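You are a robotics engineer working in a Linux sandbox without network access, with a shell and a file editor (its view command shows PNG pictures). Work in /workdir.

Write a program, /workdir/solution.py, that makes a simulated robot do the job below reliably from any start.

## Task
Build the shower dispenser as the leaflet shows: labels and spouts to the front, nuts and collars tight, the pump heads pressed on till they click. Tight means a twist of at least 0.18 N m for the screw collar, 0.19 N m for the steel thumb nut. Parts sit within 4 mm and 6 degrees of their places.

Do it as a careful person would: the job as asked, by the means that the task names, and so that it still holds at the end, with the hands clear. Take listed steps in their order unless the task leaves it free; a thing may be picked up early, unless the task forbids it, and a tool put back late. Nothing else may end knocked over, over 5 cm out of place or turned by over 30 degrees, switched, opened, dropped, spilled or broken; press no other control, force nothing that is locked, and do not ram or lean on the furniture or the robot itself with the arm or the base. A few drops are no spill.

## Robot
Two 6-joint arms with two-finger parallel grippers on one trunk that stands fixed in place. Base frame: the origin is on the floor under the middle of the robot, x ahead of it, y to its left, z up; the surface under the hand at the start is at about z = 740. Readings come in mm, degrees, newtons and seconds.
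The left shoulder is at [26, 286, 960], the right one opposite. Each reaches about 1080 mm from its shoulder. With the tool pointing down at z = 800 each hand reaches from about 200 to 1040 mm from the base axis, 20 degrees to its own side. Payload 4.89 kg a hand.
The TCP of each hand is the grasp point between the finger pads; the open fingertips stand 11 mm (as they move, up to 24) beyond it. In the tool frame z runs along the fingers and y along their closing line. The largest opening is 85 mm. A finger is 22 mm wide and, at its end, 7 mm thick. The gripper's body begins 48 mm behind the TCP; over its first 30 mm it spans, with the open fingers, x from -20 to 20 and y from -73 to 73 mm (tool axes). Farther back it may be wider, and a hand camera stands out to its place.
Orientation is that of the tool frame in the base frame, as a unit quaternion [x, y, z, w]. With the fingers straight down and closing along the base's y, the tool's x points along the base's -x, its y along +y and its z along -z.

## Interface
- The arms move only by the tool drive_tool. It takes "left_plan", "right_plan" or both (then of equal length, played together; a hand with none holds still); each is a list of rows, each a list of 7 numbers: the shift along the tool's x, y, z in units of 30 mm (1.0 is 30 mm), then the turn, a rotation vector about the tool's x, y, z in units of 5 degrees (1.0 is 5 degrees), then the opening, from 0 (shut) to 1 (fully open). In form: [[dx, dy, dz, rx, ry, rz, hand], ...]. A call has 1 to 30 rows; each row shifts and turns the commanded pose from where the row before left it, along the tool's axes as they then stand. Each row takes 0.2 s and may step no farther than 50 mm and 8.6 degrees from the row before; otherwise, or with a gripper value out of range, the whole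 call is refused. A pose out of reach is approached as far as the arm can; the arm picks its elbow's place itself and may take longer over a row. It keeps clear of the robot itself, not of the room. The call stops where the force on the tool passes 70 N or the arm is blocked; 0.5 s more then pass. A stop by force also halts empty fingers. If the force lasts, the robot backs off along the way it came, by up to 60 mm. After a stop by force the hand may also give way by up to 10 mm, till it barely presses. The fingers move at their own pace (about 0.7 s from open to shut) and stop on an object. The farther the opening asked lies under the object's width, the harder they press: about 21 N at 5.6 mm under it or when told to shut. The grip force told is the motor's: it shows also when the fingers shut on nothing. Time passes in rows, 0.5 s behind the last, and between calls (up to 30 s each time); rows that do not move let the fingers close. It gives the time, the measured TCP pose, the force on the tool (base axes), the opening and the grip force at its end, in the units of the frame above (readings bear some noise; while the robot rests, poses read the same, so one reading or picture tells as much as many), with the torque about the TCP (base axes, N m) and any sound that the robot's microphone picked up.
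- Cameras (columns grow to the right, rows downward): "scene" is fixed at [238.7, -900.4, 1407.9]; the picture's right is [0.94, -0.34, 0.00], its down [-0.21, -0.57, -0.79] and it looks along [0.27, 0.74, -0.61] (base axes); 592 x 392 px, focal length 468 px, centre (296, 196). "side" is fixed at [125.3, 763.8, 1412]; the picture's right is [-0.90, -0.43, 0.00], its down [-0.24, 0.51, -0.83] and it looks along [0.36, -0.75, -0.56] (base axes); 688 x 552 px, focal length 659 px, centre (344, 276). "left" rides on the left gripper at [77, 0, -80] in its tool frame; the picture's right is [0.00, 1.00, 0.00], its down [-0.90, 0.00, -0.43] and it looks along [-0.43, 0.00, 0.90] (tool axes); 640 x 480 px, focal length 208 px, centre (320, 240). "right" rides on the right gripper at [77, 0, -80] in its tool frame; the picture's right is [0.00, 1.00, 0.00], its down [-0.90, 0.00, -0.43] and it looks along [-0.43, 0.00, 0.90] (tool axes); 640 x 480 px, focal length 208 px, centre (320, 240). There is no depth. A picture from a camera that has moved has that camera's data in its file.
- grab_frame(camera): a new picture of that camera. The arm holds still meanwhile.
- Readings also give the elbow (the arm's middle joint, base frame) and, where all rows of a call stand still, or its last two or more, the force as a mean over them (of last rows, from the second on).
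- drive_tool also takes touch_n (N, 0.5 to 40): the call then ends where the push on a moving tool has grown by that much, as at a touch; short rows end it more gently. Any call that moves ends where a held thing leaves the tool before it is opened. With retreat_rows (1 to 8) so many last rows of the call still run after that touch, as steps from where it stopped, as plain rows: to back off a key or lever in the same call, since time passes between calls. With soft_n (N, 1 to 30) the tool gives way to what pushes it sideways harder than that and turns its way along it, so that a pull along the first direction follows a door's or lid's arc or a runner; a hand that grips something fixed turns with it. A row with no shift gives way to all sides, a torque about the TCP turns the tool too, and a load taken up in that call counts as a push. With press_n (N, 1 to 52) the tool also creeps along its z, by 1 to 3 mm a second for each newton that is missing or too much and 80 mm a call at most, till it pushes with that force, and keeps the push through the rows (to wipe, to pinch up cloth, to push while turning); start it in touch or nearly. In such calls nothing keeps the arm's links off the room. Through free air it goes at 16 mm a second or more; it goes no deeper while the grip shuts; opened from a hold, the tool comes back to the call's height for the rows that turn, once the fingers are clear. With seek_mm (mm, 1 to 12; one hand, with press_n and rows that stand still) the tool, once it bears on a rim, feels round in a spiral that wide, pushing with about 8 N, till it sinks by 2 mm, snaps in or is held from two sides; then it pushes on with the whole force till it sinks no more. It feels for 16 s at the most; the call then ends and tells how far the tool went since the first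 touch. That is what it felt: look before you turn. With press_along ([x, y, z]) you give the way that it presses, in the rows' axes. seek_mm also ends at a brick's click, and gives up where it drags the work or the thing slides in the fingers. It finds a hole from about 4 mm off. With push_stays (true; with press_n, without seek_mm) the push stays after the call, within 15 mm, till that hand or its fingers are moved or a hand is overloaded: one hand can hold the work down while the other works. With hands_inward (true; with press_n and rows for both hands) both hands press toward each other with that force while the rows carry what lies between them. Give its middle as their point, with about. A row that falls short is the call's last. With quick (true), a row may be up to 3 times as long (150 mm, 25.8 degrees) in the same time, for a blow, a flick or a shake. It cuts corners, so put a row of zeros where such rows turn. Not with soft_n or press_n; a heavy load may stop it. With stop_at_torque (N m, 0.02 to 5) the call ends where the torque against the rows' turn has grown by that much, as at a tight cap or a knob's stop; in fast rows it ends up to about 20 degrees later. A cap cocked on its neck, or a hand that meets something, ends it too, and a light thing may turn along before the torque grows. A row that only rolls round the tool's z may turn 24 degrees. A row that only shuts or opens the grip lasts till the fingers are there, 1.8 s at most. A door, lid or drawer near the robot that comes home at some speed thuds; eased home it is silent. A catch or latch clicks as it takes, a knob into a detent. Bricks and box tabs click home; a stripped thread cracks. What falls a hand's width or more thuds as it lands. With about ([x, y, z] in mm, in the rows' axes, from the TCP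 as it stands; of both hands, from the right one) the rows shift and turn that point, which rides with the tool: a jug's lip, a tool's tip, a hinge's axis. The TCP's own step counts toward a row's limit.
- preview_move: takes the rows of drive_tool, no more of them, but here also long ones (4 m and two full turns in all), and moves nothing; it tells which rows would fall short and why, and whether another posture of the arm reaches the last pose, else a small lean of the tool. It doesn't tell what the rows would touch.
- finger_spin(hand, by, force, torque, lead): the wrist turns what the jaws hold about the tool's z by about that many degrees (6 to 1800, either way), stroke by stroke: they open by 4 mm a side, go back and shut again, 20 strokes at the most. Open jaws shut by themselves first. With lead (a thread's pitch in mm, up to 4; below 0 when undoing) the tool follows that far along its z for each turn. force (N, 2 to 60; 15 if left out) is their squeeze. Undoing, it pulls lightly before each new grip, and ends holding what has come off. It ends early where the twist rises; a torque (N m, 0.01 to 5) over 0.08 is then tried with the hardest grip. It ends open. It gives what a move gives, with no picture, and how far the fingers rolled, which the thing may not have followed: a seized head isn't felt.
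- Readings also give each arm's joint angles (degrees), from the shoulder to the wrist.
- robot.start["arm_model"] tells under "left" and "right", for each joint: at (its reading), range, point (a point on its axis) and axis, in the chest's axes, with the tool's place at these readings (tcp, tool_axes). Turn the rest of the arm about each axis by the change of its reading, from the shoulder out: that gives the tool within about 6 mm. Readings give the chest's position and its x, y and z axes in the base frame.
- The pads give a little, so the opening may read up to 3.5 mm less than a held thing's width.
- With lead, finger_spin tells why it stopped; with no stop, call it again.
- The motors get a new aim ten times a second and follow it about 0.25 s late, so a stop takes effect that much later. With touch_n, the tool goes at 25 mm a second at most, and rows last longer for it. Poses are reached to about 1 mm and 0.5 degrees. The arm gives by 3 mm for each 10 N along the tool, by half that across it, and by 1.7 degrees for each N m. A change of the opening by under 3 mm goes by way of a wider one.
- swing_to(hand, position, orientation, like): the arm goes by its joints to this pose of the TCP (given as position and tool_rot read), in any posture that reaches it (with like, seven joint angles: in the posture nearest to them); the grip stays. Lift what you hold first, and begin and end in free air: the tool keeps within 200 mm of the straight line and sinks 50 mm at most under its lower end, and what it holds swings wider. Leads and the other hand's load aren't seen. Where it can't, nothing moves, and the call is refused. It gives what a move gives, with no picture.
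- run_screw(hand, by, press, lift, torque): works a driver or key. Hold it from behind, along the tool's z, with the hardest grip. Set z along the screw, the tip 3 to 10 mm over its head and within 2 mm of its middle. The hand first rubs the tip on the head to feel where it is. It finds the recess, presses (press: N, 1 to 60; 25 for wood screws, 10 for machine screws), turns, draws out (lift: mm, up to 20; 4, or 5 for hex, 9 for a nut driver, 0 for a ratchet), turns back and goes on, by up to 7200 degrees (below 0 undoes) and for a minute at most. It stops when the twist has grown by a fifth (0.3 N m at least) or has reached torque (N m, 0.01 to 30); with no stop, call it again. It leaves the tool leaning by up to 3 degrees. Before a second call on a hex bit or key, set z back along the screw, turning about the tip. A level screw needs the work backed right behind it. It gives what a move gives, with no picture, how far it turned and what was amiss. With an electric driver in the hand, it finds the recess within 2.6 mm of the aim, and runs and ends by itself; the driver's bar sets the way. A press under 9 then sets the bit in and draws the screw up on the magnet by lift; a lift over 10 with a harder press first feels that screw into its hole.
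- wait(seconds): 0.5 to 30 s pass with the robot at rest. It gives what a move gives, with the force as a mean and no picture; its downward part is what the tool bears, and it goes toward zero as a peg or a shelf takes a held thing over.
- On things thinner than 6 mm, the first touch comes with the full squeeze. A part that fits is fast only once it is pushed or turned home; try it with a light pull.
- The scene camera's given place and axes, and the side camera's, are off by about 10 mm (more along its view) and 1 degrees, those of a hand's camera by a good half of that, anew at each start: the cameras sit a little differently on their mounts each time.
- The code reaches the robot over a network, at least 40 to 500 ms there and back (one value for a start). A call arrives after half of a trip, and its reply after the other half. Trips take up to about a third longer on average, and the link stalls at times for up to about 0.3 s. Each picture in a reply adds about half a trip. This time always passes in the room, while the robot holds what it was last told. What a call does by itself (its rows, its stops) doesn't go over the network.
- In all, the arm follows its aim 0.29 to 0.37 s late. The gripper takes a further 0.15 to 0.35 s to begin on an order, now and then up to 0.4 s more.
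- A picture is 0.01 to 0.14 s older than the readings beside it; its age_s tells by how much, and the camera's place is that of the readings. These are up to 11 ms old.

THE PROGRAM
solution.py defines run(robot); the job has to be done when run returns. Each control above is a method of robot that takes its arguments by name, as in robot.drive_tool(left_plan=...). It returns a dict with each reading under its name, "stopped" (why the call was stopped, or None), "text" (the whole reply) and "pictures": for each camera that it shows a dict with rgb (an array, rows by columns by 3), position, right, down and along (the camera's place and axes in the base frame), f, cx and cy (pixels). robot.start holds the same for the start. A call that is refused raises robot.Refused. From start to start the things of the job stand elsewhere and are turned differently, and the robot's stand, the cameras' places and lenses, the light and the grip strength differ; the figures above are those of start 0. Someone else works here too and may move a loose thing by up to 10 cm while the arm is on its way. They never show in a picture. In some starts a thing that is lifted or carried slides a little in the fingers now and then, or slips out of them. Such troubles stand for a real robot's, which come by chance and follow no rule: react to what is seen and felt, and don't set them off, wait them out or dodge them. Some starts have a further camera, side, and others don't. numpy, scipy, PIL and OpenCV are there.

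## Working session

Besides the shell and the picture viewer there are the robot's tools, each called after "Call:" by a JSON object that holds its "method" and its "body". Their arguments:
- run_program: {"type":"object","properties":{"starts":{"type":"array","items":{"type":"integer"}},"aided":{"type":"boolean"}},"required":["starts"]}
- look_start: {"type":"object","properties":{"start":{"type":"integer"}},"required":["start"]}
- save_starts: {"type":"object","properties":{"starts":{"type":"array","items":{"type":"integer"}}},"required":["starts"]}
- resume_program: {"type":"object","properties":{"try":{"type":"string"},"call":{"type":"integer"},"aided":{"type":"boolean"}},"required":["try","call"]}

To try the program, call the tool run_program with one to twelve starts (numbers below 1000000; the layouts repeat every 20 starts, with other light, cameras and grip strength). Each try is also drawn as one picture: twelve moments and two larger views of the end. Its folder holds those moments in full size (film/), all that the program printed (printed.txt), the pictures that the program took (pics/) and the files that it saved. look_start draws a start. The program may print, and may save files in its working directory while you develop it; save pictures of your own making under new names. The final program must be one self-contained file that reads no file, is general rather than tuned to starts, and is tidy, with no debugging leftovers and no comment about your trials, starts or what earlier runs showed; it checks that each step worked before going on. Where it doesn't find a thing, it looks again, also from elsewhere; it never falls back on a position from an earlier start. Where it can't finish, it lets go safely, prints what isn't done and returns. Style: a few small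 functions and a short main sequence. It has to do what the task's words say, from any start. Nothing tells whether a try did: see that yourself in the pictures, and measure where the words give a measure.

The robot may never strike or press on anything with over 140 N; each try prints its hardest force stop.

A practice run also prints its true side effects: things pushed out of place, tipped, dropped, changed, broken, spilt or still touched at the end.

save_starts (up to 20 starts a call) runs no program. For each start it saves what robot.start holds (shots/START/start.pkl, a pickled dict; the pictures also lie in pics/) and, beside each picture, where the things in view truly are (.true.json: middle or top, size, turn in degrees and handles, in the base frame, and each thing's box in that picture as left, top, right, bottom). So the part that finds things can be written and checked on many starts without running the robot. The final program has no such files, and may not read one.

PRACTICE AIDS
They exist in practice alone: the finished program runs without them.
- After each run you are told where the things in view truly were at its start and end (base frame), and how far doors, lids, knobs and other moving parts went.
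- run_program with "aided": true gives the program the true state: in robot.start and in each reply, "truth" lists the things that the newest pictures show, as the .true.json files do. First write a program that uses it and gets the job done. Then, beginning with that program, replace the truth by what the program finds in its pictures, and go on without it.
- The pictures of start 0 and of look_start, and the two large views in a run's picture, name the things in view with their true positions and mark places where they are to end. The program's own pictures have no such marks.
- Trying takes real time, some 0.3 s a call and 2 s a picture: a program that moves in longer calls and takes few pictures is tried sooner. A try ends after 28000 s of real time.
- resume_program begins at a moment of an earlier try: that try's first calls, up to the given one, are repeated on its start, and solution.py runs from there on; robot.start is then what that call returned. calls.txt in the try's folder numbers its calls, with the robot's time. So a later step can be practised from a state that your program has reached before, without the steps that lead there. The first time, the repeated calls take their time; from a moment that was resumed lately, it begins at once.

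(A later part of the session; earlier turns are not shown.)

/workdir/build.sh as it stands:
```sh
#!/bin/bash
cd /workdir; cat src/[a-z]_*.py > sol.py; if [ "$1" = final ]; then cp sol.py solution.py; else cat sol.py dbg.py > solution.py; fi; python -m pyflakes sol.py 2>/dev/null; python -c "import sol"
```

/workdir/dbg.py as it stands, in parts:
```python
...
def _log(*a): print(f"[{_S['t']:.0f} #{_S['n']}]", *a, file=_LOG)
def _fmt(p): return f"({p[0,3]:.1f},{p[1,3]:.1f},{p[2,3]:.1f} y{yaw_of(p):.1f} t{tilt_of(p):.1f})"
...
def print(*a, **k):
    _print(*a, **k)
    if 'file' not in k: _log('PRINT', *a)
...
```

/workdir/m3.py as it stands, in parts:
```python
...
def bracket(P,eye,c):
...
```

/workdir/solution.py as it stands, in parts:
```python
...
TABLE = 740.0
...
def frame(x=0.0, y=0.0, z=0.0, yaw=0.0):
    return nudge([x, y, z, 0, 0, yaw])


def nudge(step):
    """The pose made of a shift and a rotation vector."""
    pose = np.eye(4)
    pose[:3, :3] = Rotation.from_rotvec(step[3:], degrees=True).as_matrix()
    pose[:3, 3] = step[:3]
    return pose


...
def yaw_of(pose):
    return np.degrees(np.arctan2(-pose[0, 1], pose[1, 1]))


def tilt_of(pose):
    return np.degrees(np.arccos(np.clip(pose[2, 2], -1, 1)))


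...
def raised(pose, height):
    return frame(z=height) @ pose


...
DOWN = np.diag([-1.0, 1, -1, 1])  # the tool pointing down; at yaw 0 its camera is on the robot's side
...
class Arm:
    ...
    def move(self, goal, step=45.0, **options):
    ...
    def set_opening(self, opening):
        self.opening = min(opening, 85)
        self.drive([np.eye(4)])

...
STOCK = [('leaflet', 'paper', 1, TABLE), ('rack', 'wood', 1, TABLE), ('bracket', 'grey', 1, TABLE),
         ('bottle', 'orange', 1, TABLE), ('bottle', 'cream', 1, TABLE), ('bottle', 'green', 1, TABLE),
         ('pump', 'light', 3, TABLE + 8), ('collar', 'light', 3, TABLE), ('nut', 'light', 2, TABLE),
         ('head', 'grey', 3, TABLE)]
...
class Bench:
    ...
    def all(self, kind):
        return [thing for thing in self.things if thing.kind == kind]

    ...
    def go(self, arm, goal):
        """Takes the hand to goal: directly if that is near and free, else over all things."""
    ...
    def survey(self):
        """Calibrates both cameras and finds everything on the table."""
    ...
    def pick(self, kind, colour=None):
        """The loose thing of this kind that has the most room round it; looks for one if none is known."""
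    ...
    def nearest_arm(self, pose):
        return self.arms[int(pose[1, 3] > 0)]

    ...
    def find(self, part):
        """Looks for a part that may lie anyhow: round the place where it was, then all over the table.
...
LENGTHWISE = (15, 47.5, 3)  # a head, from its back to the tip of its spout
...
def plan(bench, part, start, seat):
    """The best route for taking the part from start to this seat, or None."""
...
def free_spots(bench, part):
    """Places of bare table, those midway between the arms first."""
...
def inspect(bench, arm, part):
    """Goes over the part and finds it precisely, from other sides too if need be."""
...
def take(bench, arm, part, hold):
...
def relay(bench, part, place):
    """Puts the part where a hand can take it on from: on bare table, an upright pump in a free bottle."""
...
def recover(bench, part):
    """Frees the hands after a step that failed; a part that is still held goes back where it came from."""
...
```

```bash
cd /workdir; cat > x5.py <<'E'

# ======== experiment: let heads fall on the table and stand them up again, lengthwise hold first
_holds = holds
def holds(part, pose, aslant):
    return [h._replace(flaw=h.flaw + 3 * (part.kind == 'head' and tilt_of(pose) > 3 and h.width != LENGTHWISE[1])) for h in _holds(part, pose, aslant)]
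def build(bench):
    bench.survey()
    _, rack, bench.bracket, *bottles = (bench.pick(kind, colour) for kind, colour, *_ in STOCK[:6])
    bench.bracket.place = (0, 0)
    for part in bench.all('head'):
        if _S['t'] > 520: return
        try:
            route = plan(bench, part, part.pose, part.pose); arm = route.arm
            inspect(bench, arm, part); route = plan(bench, part, part.pose, part.pose); arm = route.arm
            take(bench, arm, part, route.hold)
            spot = free_spots(bench, part)[0]
            bench.go(arm, frame(*spot[:2, 3], TABLE + 200, yaw_of(arm.pose)) @ DOWN)
            arm.move(frame(*spot[:2, 3], TABLE + 110, yaw_of(arm.pose)) @ DOWN @ nudge([0, 0, 0, 0, 55, 0]))
            arm.held = None; arm.set_opening(60); _log('DROP head', _fmt(part.pose)); arm.move(raised(arm.pose, 100))
            bench.find(part)
        except Trouble as t:
            print('setup', t); recover(bench, part); continue
        for _ in range(4):
            if part.stands or _S['t'] > 750: break
            try:
                inspect(bench, bench.nearest_arm(part.pose), part); relay(bench, part, (0, 141))
            except Trouble as t:
                print(t); recover(bench, part); bench.find(part)
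        print('head stands', part.stands)
E
./build.sh; cat x5.py >> solution.py; python -m pyflakes solution.py; python unused.py
```

```text
unused ['_', '__init__', 'run']
undefined set()
tighten {'bench'}
leave {'seat', 'bench'}
136 [(20, 'identify'), (21, 'grasp'), (22, 'make_room'), (22, 'tighten'), (23, 'relay'), (24, 'offer'), (34, 'fit'), (44, 'scan')]
python3.13: No module named pyflakes
```

Call:
{"method": "run_program", "body": {"starts": [460,461,462,463,464,465], "aided": true}}

```text
start 460: the program ran to its end; ended at 746 s after 290 calls; force stops 0; side effects: none; picture: runs/040_start460/film.png
truly, at the start (base frame, mm): dispenser bracket middle [574.0, -76.0, 799.0], turned -100.0 degrees; orange shampoo bottle middle [487.0, 412.0, 796.0], turned -27.0 degrees; pump middle [599.0, -340.0, 809.0], turned -90.0 degrees; cream conditioner bottle middle [715.0, 253.0, 796.0], turned 126.0 degrees; pump middle [599.0, -400.0, 809.0], turned -90.0 degrees; green body wash bottle middle [837.0, 77.0, 796.0], turned 8.0 degrees; pump middle [599.0, -460.0, 809.0], turned -90.0 degrees; lock bar middle [464.0, -100.0, 756.0], turned -90.0 degrees; screw collar middle [422.0, -319.0, 749.0], turned -62.0 degrees; pump head middle [427.0, 134.0, 750.0], turned -89.0 degrees; screw collar middle [544.0, -436.0, 749.0], turned -85.0 degrees; pump head middle [476.0, 184.0, 750.0], turned -110.0 degrees; screw collar middle [456.0, -501.0, 749.0], turned -122.0 degrees; pump head middle [497.0, 254.0, 750.0], turned -75.0 degrees; steel thumb nut middle [524.0, 130.0, 747.0], turned -73.0 degrees; steel thumb nut middle [557.0, 234.0, 747.0], turned 7.0 degrees
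truly, at the end (base frame, mm): dispenser bracket middle [574.0, -76.0, 799.0], turned -100.0 degrees; orange shampoo bottle middle [487.0, 412.0, 796.0], turned -27.0 degrees; pump middle [599.0, -340.0, 809.0], turned -90.0 degrees; cream conditioner bottle middle [715.0, 253.0, 796.0], turned 126.0 degrees; pump middle [599.0, -400.0, 809.0], turned -90.0 degrees; green body wash bottle middle [837.0, 77.0, 796.0], turned 8.0 degrees; pump middle [599.0, -460.0, 809.0], turned -90.0 degrees; lock bar middle [464.0, -100.0, 756.0], turned -90.0 degrees; screw collar middle [422.0, -319.0, 749.0], turned -62.0 degrees; pump head middle [620.0, 160.0, 750.0], turned 151.0 degrees; screw collar middle [544.0, -436.0, 749.0], turned -85.0 degrees; pump head middle [451.0, 196.0, 750.0], turned -62.0 degrees; screw collar middle [456.0, -501.0, 749.0], turned -122.0 degrees; pump head middle [567.0, 275.0, 750.0], turned -75.0 degrees; steel thumb nut middle [524.0, 130.0, 747.0], turned -73.0 degrees; steel thumb nut middle [557.0, 234.0, 747.0], turned 7.0 degrees
head stands True
setup the head is not seen where it was
head stands True
The dispenser is built.

start 461: the program ran to its end; ended at 557 s after 225 calls; force stops 0; side effects: none; picture: runs/040_start461/film.png
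truly, at the start (base frame, mm): dispenser bracket middle [623.0, 47.0, 799.0], turned 104.0 degrees; orange shampoo bottle middle [663.0, 324.0, 796.0], turned -179.0 degrees; pump middle [649.0, -190.0, 809.0], turned -90.0 degrees; cream conditioner bottle middle [818.0, 514.0, 796.0], turned 170.0 degrees; pump middle [649.0, -250.0, 809.0], turned -90.0 degrees; green body wash bottle middle [705.0, 479.0, 796.0], turned 58.0 degrees; pump middle [649.0, -310.0, 809.0], turned -90.0 degrees; lock bar middle [514.0, 50.0, 756.0], turned -90.0 degrees; screw collar middle [459.0, -118.0, 749.0], turned -81.0 degrees; pump head middle [577.0, 330.0, 750.0], turned -129.0 degrees; screw collar middle [523.0, -254.0, 749.0], turned -96.0 degrees; pump head middle [511.0, 274.0, 750.0], turned -88.0 degrees; screw collar middle [507.0, -324.0, 749.0], turned -118.0 degrees; pump head middle [558.0, 494.0, 750.0], turned -100.0 degrees; steel thumb nut middle [584.0, 258.0, 747.0], turned -72.0 degrees; steel thumb nut middle [565.0, 419.0, 747.0], turned -113.0 degrees
truly, at the end (base frame, mm): dispenser bracket middle [623.0, 47.0, 799.0], turned 104.0 degrees; orange shampoo bottle middle [663.0, 324.0, 796.0], turned -179.0 degrees; pump middle [649.0, -190.0, 809.0], turned -90.0 degrees; cream conditioner bottle middle [818.0, 514.0, 796.0], turned 170.0 degrees; pump middle [649.0, -250.0, 809.0], turned -90.0 degrees; green body wash bottle middle [705.0, 479.0, 796.0], turned 58.0 degrees; pump middle [649.0, -310.0, 809.0], turned -90.0 degrees; lock bar middle [514.0, 50.0, 756.0], turned -90.0 degrees; screw collar middle [459.0, -118.0, 749.0], turned -81.0 degrees; pump head middle [577.0, 330.0, 750.0], turned -129.0 degrees; screw collar middle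 [523.0, -254.0, 749.0], turned -96.0 degrees; pump head middle [441.0, -421.0, 750.0], turned -83.0 degrees; screw collar middle [507.0, -324.0, 749.0], turned -118.0 degrees; pump head middle [558.0, 494.0, 750.0], turned -100.0 degrees; steel thumb nut middle [584.0, 258.0, 747.0], turned -72.0 degrees; steel thumb nut middle [565.0, 419.0, 747.0], turned -113.0 degrees
the fingers have missed the head
head stands True
The dispenser is built.

start 462: the program ran to its end; ended at 801 s after 232 calls; force stops 0; side effects: sd head2 on the floor; picture: runs/040_start462/film.png
truly, at the start (base frame, mm): dispenser bracket middle [616.0, -61.0, 799.0], turned -102.0 degrees; orange shampoo bottle middle [731.0, 53.0, 796.0], turned 32.0 degrees; pump middle [649.0, -290.0, 809.0], turned -90.0 degrees; cream conditioner bottle middle [688.0, 274.0, 796.0], turned -11.0 degrees; pump middle [649.0, -350.0, 809.0], turned -90.0 degrees; green body wash bottle middle [809.0, 287.0, 796.0], turned -121.0 degrees; pump middle [649.0, -410.0, 809.0], turned -90.0 degrees; lock bar middle [511.0, -49.0, 756.0], turned -89.0 degrees; screw collar middle [502.0, -262.0, 749.0], turned -101.0 degrees; pump head middle [484.0, 189.0, 750.0], turned -90.0 degrees; screw collar middle [556.0, -270.0, 749.0], turned -88.0 degrees; pump head middle [591.0, 283.0, 750.0], turned 49.0 degrees; screw collar middle [509.0, -412.0, 749.0], turned 12.0 degrees; pump head middle [513.0, 297.0, 750.0], turned 48.0 degrees; steel thumb nut middle [580.0, 227.0, 747.0], turned -99.0 degrees; steel thumb nut middle [664.0, 184.0, 747.0], turned -114.0 degrees
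truly, at the end (base frame, mm): dispenser bracket middle [616.0, -61.0, 799.0], turned -102.0 degrees; orange shampoo bottle middle [731.0, 53.0, 796.0], turned 32.0 degrees; pump middle [649.0, -290.0, 809.0], turned -90.0 degrees; cream conditioner bottle middle [688.0, 274.0, 796.0], turned -11.0 degrees; pump middle [649.0, -350.0, 809.0], turned -90.0 degrees; green body wash bottle middle [809.0, 287.0, 796.0], turned -121.0 degrees; pump middle [649.0, -410.0, 809.0], turned -90.0 degrees; lock bar middle [511.0, -49.0, 756.0], turned -89.0 degrees; screw collar middle [502.0, -262.0, 749.0], turned -101.0 degrees; pump head middle [484.0, 189.0, 750.0], turned -90.0 degrees; screw collar middle [556.0, -270.0, 749.0], turned -88.0 degrees; pump head middle [591.0, 283.0, 750.0], turned 49.0 degrees; screw collar middle [509.0, -412.0, 749.0], turned 12.0 degrees; pump head middle [364.0, 121.0, 10.0], turned -77.0 degrees; steel thumb nut middle [580.0, 227.0, 747.0], turned -99.0 degrees; steel thumb nut middle [664.0, 184.0, 747.0], turned -114.0 degrees
head stands False
The dispenser is built.

start 463: the program ran to its end; ended at 984 s after 301 calls; force stops 0; side effects: none; picture: runs/040_start463/film.png
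truly, at the start (base frame, mm): dispenser bracket middle [620.0, -44.0, 799.0], turned -83.0 degrees; orange shampoo bottle middle [786.0, 254.0, 796.0], turned -111.0 degrees; pump middle [649.0, -340.0, 809.0], turned -90.0 degrees; cream conditioner bottle middle [693.0, 176.0, 796.0], turned -127.0 degrees; pump middle [649.0, -400.0, 809.0], turned -90.0 degrees; green body wash bottle middle [500.0, 351.0, 796.0], turned -33.0 degrees; pump middle [649.0, -460.0, 809.0], turned -90.0 degrees; lock bar middle [514.0, -100.0, 756.0], turned -90.0 degrees; screw collar middle [551.0, -302.0, 749.0], turned 174.0 degrees; pump head middle [474.0, 99.0, 750.0], turned -74.0 degrees; screw collar middle [593.0, -379.0, 749.0], turned -112.0 degrees; pump head middle [510.0, 179.0, 750.0], turned -86.0 degrees; screw collar middle [508.0, -431.0, 749.0], turned -155.0 degrees; pump head middle [615.0, 227.0, 750.0], turned 41.0 degrees; steel thumb nut middle [617.0, 169.0, 747.0], turned -89.0 degrees; steel thumb nut middle [697.0, 268.0, 747.0], turned -4.0 degrees
truly, at the end (base frame, mm): dispenser bracket middle [620.0, -44.0, 799.0], turned -83.0 degrees; orange shampoo bottle middle [786.0, 254.0, 796.0], turned -111.0 degrees; pump middle [649.0, -340.0, 809.0], turned -90.0 degrees; cream conditioner bottle middle [693.0, 176.0, 796.0], turned -127.0 degrees; pump middle [649.0, -400.0, 809.0], turned -90.0 degrees; green body wash bottle middle [500.0, 351.0, 796.0], turned -33.0 degrees; pump middle [649.0, -460.0, 809.0], turned -90.0 degrees; lock bar middle [514.0, -100.0, 756.0], turned -90.0 degrees; screw collar middle [551.0, -302.0, 749.0], turned 174.0 degrees; pump head middle [472.0, 99.0, 750.0], turned -75.0 degrees; screw collar middle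 [593.0, -379.0, 749.0], turned -112.0 degrees; pump head middle [115.0, 132.0, 56.0], turned 44.0 degrees; screw collar middle [508.0, -431.0, 749.0], turned -155.0 degrees; pump head middle [617.0, 227.0, 750.0], turned 40.0 degrees; steel thumb nut middle [617.0, 169.0, 747.0], turned -89.0 degrees; steel thumb nut middle [697.0, 268.0, 747.0], turned -4.0 degrees
setup the right arm fell short: None
setup the left arm fell short: None
head stands False
The dispenser is built.

start 464: the program ran to its end; ended at 682 s after 267 calls; force stops 0; side effects: none; picture: runs/040_start464/film.png
truly, at the start (base frame, mm): dispenser bracket middle [639.0, -144.0, 799.0], turned 81.0 degrees; orange shampoo bottle middle [750.0, 178.0, 796.0], turned -10.0 degrees; pump middle [599.0, -340.0, 809.0], turned -90.0 degrees; cream conditioner bottle middle [627.0, 213.0, 796.0], turned -102.0 degrees; pump middle [599.0, -400.0, 809.0], turned -90.0 degrees; green body wash bottle middle [585.0, 104.0, 796.0], turned 179.0 degrees; pump middle [599.0, -460.0, 809.0], turned -90.0 degrees; lock bar middle [464.0, -100.0, 756.0], turned -90.0 degrees; screw collar middle [477.0, -291.0, 749.0], turned 86.0 degrees; pump head middle [463.0, 87.0, 750.0], turned -103.0 degrees; screw collar middle [512.0, -360.0, 749.0], turned -97.0 degrees; pump head middle [527.0, 208.0, 750.0], turned -132.0 degrees; screw collar middle [430.0, -406.0, 749.0], turned -8.0 degrees; pump head middle [437.0, 304.0, 750.0], turned -73.0 degrees; steel thumb nut middle [652.0, 84.0, 747.0], turned -171.0 degrees; steel thumb nut middle [522.0, 278.0, 747.0], turned -81.0 degrees
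truly, at the end (base frame, mm): dispenser bracket middle [639.0, -144.0, 799.0], turned 81.0 degrees; orange shampoo bottle middle [750.0, 178.0, 796.0], turned -10.0 degrees; pump middle [599.0, -340.0, 809.0], turned -90.0 degrees; cream conditioner bottle middle [627.0, 213.0, 796.0], turned -102.0 degrees; pump middle [599.0, -400.0, 809.0], turned -90.0 degrees; green body wash bottle middle [585.0, 104.0, 796.0], turned 179.0 degrees; pump middle [599.0, -460.0, 809.0], turned -90.0 degrees; lock bar middle [464.0, -100.0, 756.0], turned -90.0 degrees; screw collar middle [477.0, -291.0, 749.0], turned 86.0 degrees; pump head middle [463.0, 87.0, 750.0], turned -103.0 degrees; screw collar middle [512.0, -360.0, 749.0], turned -97.0 degrees; pump head middle [493.0, 203.0, 750.0], turned -18.0 degrees; screw collar middle [430.0, -406.0, 749.0], turned -8.0 degrees; pump head middle [430.0, 341.0, 750.0], turned -165.0 degrees; steel thumb nut middle [652.0, 84.0, 747.0], turned -171.0 degrees; steel thumb nut middle [522.0, 278.0, 747.0], turned -81.0 degrees
head stands True
the fingers have missed the head
the head has left the fingers
head stands True
The dispenser is built.

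start 465: the program ran to its end; ended at 331 s after 176 calls; force stops 0; side effects: none; picture: runs/040_start465/film.png
truly, at the start (base frame, mm): dispenser bracket middle [631.0, 147.0, 799.0], turned 90.0 degrees; orange shampoo bottle middle [754.0, 522.0, 796.0], turned -159.0 degrees; pump middle [699.0, -140.0, 809.0], turned -90.0 degrees; cream conditioner bottle middle [737.0, 180.0, 796.0], turned 177.0 degrees; pump middle [699.0, -200.0, 809.0], turned -90.0 degrees; green body wash bottle middle [939.0, 285.0, 796.0], turned -1.0 degrees; pump middle [699.0, -260.0, 809.0], turned -90.0 degrees; lock bar middle [564.0, 100.0, 756.0], turned -90.0 degrees; screw collar middle [552.0, -114.0, 749.0], turned -3.0 degrees; pump head middle [628.0, 349.0, 750.0], turned -96.0 degrees; screw collar middle [633.0, -58.0, 749.0], turned -112.0 degrees; pump head middle [526.0, 295.0, 750.0], turned -58.0 degrees; screw collar middle [552.0, -326.0, 749.0], turned 78.0 degrees; pump head middle [671.0, 487.0, 750.0], turned -112.0 degrees; steel thumb nut middle [743.0, 348.0, 747.0], turned -33.0 degrees; steel thumb nut middle [681.0, 426.0, 747.0], turned -117.0 degrees
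truly, at the end (base frame, mm): dispenser bracket middle [631.0, 147.0, 799.0], turned 90.0 degrees; orange shampoo bottle middle [754.0, 522.0, 796.0], turned -159.0 degrees; pump middle [699.0, -140.0, 809.0], turned -90.0 degrees; cream conditioner bottle middle [737.0, 180.0, 796.0], turned 177.0 degrees; pump middle [699.0, -200.0, 809.0], turned -90.0 degrees; green body wash bottle middle [939.0, 285.0, 796.0], turned -1.0 degrees; pump middle [699.0, -260.0, 809.0], turned -90.0 degrees; lock bar middle [564.0, 100.0, 756.0], turned -90.0 degrees; screw collar middle [552.0, -114.0, 749.0], turned -3.0 degrees; pump head middle [522.0, -203.0, 750.0], turned 116.0 degrees; screw collar middle [633.0, -58.0, 749.0], turned -112.0 degrees; pump head middle [563.0, 370.0, 750.0], turned -62.0 degrees; screw collar middle [552.0, -326.0, 749.0], turned 78.0 degrees; pump head middle [671.0, 488.0, 750.0], turned -112.0 degrees; steel thumb nut middle [743.0, 348.0, 747.0], turned -33.0 degrees; steel thumb nut middle [681.0, 426.0, 747.0], turned -117.0 degrees
setup the fingers have missed the head
setup the left arm fell short: None
head stands True
The dispenser is built.
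```

```bash
cd /workdir; ./build.sh final; for s in 460 461 463 464 465; do echo "=== $s"; grep -E "DROP|grasp|PRINT|identify head 30|set_down|offer|thud" runs/040_start$s/log.txt | cut -c1-165; done
```

```text
=== 460
[102 #47] grasp left (0.0,0.0,26.6 y75.0 t180.0) w24 hand (439.3,134.7,766.6 y-14.2 t180.0) twist 6
[125 #62]     l  {} [614.1, 150.8, 852.6] F [-0.3, -0.2, 0.6] w 60.4 heard: thud
[125 #62] DROP head (593.0,156.4,837.6 y-79.6 t54.4)
[163 #75] identify head 30 q 0.88 (539.4,108.8,760.4 y-93.0 t179.4)  err[-0.3, 0.3, 0.9] Tyaw 87.0 Ttilt 180
[178 #77] grasp left (14.5,-11.7,-2.0 y180.0 t54.0) w47.5 hand (528.3,123.8,762.3 y86.9 t125.4) twist 78
[224 #86] set_down (674.1,-170.3,752.1 y90.0 t90.0) hand (685.6,-168.8,766.2 y-89.8 t144.3) twist -59
[241 #96] offer head rests 0.4 off 0.7
[291 #114] identify head 30 q 0.84 (679.1,-172.2,751.8 y87.9 t88.8)  err[0.2, -0.3, -0.6] Tyaw -1.0 Ttilt 90
[307 #116] grasp right (21.6,-10.0,25.8 y-0.0 t126.0) w47.5 hand (692.7,-198.2,771.1 y86.5 t143.1) twist 91
[332 #125] set_down (614.1,150.0,740.0 y150.0 t0.0) hand (601.7,171.6,765.8 y150.3 t125.8) twist 104
[351 #138] offer head rests 0.6 off 0.5
[401 #156] identify head 30 q 0.87 (614.8,149.8,740.3 y150.8 t1.2)  err[0.5, 0.2, -0.2] Tyaw 151.0 Ttilt 0
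[401 #156] PRINT head stands True
[418 #160] grasp left (0.0,0.0,26.6 y75.0 t180.0) w24 hand (508.2,257.6,766.6 y-0.1 t180.0) twist 3
[421 #162] PRINT setup the head is not seen where it was
[427 #166] grasp left (0.0,0.0,26.6 y90.0 t180.0) w24 hand (486.9,180.2,766.6 y-20.0 t180.0) twist -7
[450 #181] DROP head (442.5,247.0,837.2 y-110.1 t54.9)
[489 #194] identify head 30 q 0.90 (501.8,239.3,759.6 y72.7 t179.4)  err[0.1, -0.1, 0.1] Tyaw -107.0 Ttilt 180
[505 #196] grasp left (8.7,-15.1,-14.7 y120.0 t54.0) w24 hand (513.9,226.6,774.4 y-47.3 t126.3) twist -18
[548 #205] set_down (434.1,159.7,752.1 y90.0 t90.0) hand (434.5,173.0,770.2 y-90.3 t143.8) twist -96
[558 #211] offer head rests 0.5 off 0.1
[599 #225] identify head 30 q 0.83 (449.4,158.3,751.6 y93.6 t89.4)  err[0.4, 0.3, -0.9] Tyaw 4.0 Ttilt 90
[614 #227] grasp right (19.5,0.5,10.7 y0.0 t126.0) w24 hand (453.9,148.5,770.8 y93.1 t142.7) twist 55
[644 #240] set_down (464.1,210.0,740.0 y-30.0 t0.0) hand (480.6,199.7,750.3 y-30.1 t126.3) twist -48
[677 #267] offer head rests 0.8 off 0.6
[728 #286] identify head 30 q 0.87 (461.7,201.2,740.6 y-62.1 t1.2)  err[0.2, -0.4, 0.0] Tyaw -62.0 Ttilt 0
[728 #286] PRINT head stands True
[728 #286] PRINT The dispenser is built.
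=== 461
[106 #53] grasp left (0.0,0.0,26.6 y90.0 t180.0) w24 hand (523.2,274.2,766.6 y1.0 t180.0) twist 3
[131 #71]     l  {} [456.8, 270.3, 849.4] F [0.4, 0.1, -0.9] w 60.2 heard: thud
[131 #71] DROP head (435.7,269.5,833.1 y-87.7 t54.5)
[171 #84] identify head 30 q 0.70 (527.4,272.0,752.4 y132.8 t88.9)  err[-0.6, 0.1, 2.4] Tyaw -141.0 Ttilt 90
[186 #86] grasp left (-14.6,-11.7,25.6 y180.0 t126.0) w47.5 hand (519.2,298.4,767.3 y-47.9 t145.1) twist -62
[204 #95] PRINT the fingers have missed the head
[247 #109] identify head 30 q 0.77 (530.0,271.4,752.3 y117.6 t89.5)  err[-0.4, 0.3, -0.0] Tyaw -153.0 Ttilt 90
[261 #111] grasp left (-18.5,0.2,10.7 y180.0 t126.0) w24 hand (528.6,282.3,770.5 y-60.9 t142.8) twist -77
[280 #122] set_down (454.0,330.0,740.0 y-150.0 t0.0) hand (470.7,338.9,750.0 y29.5 t125.9) twist 9
[291 #129] offer head rests -0.9 off 1.5
[335 #143] identify head 30 q 0.81 (437.3,344.2,751.9 y-129.6 t84.6)  err[-0.6, -0.0, 1.0] Tyaw -54.0 Ttilt 85
[350 #145] grasp left (-18.2,4.9,9.6 y40.6 t90.0) w19.3 hand (431.0,338.9,771.5 y138.9 t173.2) twist 126
[377 #155] set_down (456.5,380.7,752.1 y105.0 t90.0) hand (454.0,390.0,770.4 y15.1 t180.0) twist -0
[386 #161] offer head rests 2.9 off 1.8
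[428 #175] identify head 30 q 0.76 (457.4,380.5,753.1 y103.9 t91.4)  err[0.3, -0.4, 1.3] Tyaw -165.0 Ttilt 90
[443 #177] grasp left (-15.3,-11.1,29.5 y-0.0 t144.0) w47.5 hand (461.6,412.8,766.0 y105.6 t124.2) twist 47
[465 #190] set_down (454.0,-420.0,740.0 y-90.0 t0.0) hand (442.4,-404.0,770.0 y-90.1 t144.1) twist -33
[485 #202] offer head rests 1.4 off 0.2
[538 #221] identify head 30 q 0.91 (453.0,-419.2,741.2 y-83.1 t1.2)  err[0.2, 0.3, 0.6] Tyaw -83.0 Ttilt 0
[538 #221] PRINT head stands True
[538 #221] PRINT The dispenser is built.
=== 463
[120 #51] grasp right (0.0,0.0,26.6 y120.0 t180.0) w24 hand (485.1,103.5,766.6 y46.1 t180.0) twist 7
[145 #66] PRINT setup the right arm fell short: None
[145 #66] set_down (484.4,102.5,740.0 y-75.1 t0.0) hand (484.6,102.6,766.3 y44.7 t179.6) twist 5
[160 #76] offer head rests 0.4 off 1.5
[178 #86] grasp left (0.0,0.0,26.6 y-60.0 t180.0) w24 hand (607.9,236.3,766.6 y-19.9 t180.0) twist -15
[205 #102] PRINT setup the left arm fell short: None
[205 #102] set_down (607.8,236.4,740.0 y41.2 t0.0) hand (607.1,236.4,765.9 y-18.7 t179.3) twist -13
[218 #111] offer head rests 0.7 off 1.5
[227 #117] grasp left (0.0,0.0,26.6 y75.0 t180.0) w24 hand (521.7,179.9,766.6 y-11.5 t180.0) twist 1
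[248 #129]     l  {} [454.7, 182.5, 850.7] F [0.4, -0.8, -0.2] w 60.3 heard: thud
[248 #129] DROP head (433.0,186.9,835.8 y-75.3 t55.3)
[297 #142] identify head 30 q 0.25 (272.4,108.5,745.9 y-39.7 t6.4)  err[-206.0, 0.7, 6.4] Tyaw -75.0 Ttilt 0
[369 #157] identify head 30 q 0.27 (404.9,177.7,760.5 y179.9 t171.6)  err[-65.7, 90.3, 0.9] Tyaw -75.0 Ttilt 0
[438 #173] identify head 30 q 0.32 (387.3,-46.7,761.3 y3.6 t80.6)  err[-74.5, -156.9, 12.6] Tyaw -75.0 Ttilt 0
[517 #190] identify head 30 q 0.40 (503.6,614.8,764.2 y93.4 t96.8)  err[-103.9, 378.8, 6.6] Tyaw 40.0 Ttilt 0
[586 #205] identify head 30 q 0.44 (622.5,218.6,759.1 y-137.7 t98.0)  err[4.8, 6.6, 7.2] Tyaw 40.0 Ttilt 0
[661 #222] identify head 30 q 0.43 (854.9,-115.1,757.9 y162.7 t97.2)  err[232.2, -328.3, 5.5] Tyaw 40.0 Ttilt 0
[722 #237] identify head 30 q 0.22 (390.6,-200.1,758.0 y-175.3 t79.0)  err[-91.8, -288.4, 5.0] Tyaw -75.0 Ttilt 0
[822 #264] identify head 30 q 0.53 (827.0,-193.4,760.3 y158.0 t93.6)  err[350.5, -277.9, 10.4] Tyaw -75.0 Ttilt 0
[887 #279] identify head 30 q 0.29 (396.3,-334.4,759.3 y1.4 t87.8)  err[-65.8, -444.5, 6.5] Tyaw -75.0 Ttilt 0
[958 #297] identify head 30 q 0.42 (764.5,-321.2,757.6 y155.1 t110.2)  err[305.8, -413.1, 6.4] Tyaw -75.0 Ttilt 0
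[958 #297] PRINT head stands False
[958 #297] PRINT The dispenser is built.
=== 464
[92 #48] grasp left (0.0,0.0,26.6 y120.0 t180.0) w24 hand (535.8,200.2,766.6 y-11.1 t180.0) twist -1
[109 #61]     l  {} [466.1, 180.4, 850.3] F [-0.4, 0.1, -0.3] w 60.4 heard: thud
[109 #61] DROP head (445.1,184.5,836.4 y-147.2 t54.6)
[146 #74] identify head 30 q 0.90 (470.8,120.5,761.3 y34.9 t179.4)  err[-0.6, 0.0, 1.5] Tyaw -145.0 Ttilt 180
[160 #76] grasp right (-4.5,16.9,-14.7 y-75.0 t54.0) w24 hand (465.1,136.9,776.1 y110.3 t126.6) twist 40
[209 #89] set_down (489.2,188.4,774.6 y-60.0 t90.0) hand (481.3,199.9,792.1 y-59.9 t143.8) twist -120
[227 #103] offer head rests 1.6 off 1.1
[274 #121] identify head 30 q 0.91 (496.9,214.5,741.1 y-17.6 t1.6)  err[0.4, 0.1, 0.4] Tyaw -18.0 Ttilt 0
[274 #121] PRINT head stands True
[288 #123] grasp left (0.0,0.0,26.6 y75.0 t180.0) w24 hand (448.8,307.7,766.6 y1.3 t180.0) twist -2
[306 #137] DROP head (382.6,178.5,835.5 y-63.0 t54.9)
[344 #150] identify head 30 q 0.87 (397.6,155.4,760.5 y40.4 t178.7)  err[0.0, 0.4, 0.8] Tyaw -140.0 Ttilt 180
[358 #152] grasp left (0.0,-17.5,-14.7 y90.0 t54.0) w24 hand (409.2,142.1,775.0 y-49.9 t125.6) twist -13
[396 #158] PRINT the fingers have missed the head
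[436 #172] identify head 30 q 0.93 (387.9,164.7,760.4 y58.1 t179.1)  err[-0.3, 0.4, 0.7] Tyaw -122.0 Ttilt 180
[450 #174] grasp left (-14.5,-11.7,-2.2 y0.0 t54.0) w47.5 hand (405.4,170.6,762.3 y58.0 t125.2) twist 36
[467 #183] set_down (406.5,230.7,752.1 y105.0 t90.0) hand (418.5,232.2,767.1 y105.0 t144.0) twist 135
[475 #188] offer head rests 0.7 off 0.9
[518 #203] identify head 30 q 0.77 (413.7,233.3,752.2 y106.9 t88.8)  err[-0.3, -0.1, -0.7] Tyaw -168.0 Ttilt 89
[532 #205] grasp left (-22.5,-9.6,25.8 y180.0 t126.0) w47.5 hand (420.8,262.1,771.9 y-72.9 t142.5) twist -93
[547 #214] PRINT the head has left the fingers
[585 #228] identify head 30 q 0.78 (401.6,208.3,752.1 y124.7 t88.7)  err[0.5, -0.3, -0.3] Tyaw -147.0 Ttilt 90
[600 #230] grasp left (-21.3,-10.1,25.8 y180.0 t126.0) w47.5 hand (399.7,237.8,771.1 y-55.5 t143.2) twist -70
[614 #240] set_down (434.0,330.0,740.0 y-165.0 t0.0) hand (451.9,347.0,765.5 y14.8 t125.9) twist 3
[626 #249] offer head rests 1.0 off 0.7
[664 #263] identify head 30 q 0.90 (432.7,329.7,741.5 y-165.2 t1.3)  err[-0.0, 0.1, 1.2] Tyaw -165.0 Ttilt 0
[664 #263] PRINT head stands True
[664 #263] PRINT The dispenser is built.
=== 465
[92 #49] grasp left (0.0,0.0,26.6 y60.0 t180.0) w24 hand (535.7,301.8,766.6 y1.9 t180.0) twist 0
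[100 #56] PRINT setup the fingers have missed the head
[108 #61] grasp left (0.0,0.0,26.6 y105.0 t180.0) w24 hand (682.1,483.0,766.6 y-7.1 t180.0) twist -25
[129 #76] PRINT setup the left arm fell short: None
[129 #76] set_down (682.1,483.0,740.0 y-112.2 t0.0) hand (682.3,483.1,766.7 y-7.0 t180.0) twist -25
[146 #89] offer head rests -0.0 off 0.7
[155 #96] grasp left (0.0,0.0,26.6 y120.0 t180.0) w24 hand (639.9,347.9,766.6 y24.1 t180.0) twist 18
[176 #110] DROP head (483.9,-218.0,833.0 y-110.8 t54.9)
[219 #126] identify head 30 q 0.77 (584.7,-206.2,752.7 y96.9 t90.0)  err[-0.1, -0.2, -0.0] Tyaw -174.0 Ttilt 90
[233 #128] grasp right (-16.1,0.8,13.5 y0.0 t144.0) w24 hand (586.4,-192.7,768.5 y95.9 t124.8) twist 60
[254 #144] set_down (503.7,-210.0,740.0 y75.0 t0.0) hand (498.8,-226.1,753.0 y75.7 t144.1) twist 86
[268 #158] offer head rests 0.7 off 0.3
[311 #172] identify head 30 q 0.90 (511.5,-207.7,741.3 y116.2 t1.4)  err[0.1, 0.7, 0.7] Tyaw 116.0 Ttilt 0
[311 #172] PRINT head stands True
[311 #172] PRINT The dispenser is built.
```

```bash
cd /workdir; rm -rf src_041; cp -r src src_041; ./build.sh final; cp solution.py solution_041.py; cmp sol.py solution.py && wc -l solution.py; grep -n "_log\|truth\|open(" solution.py
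```

```text
1502 solution.py
```

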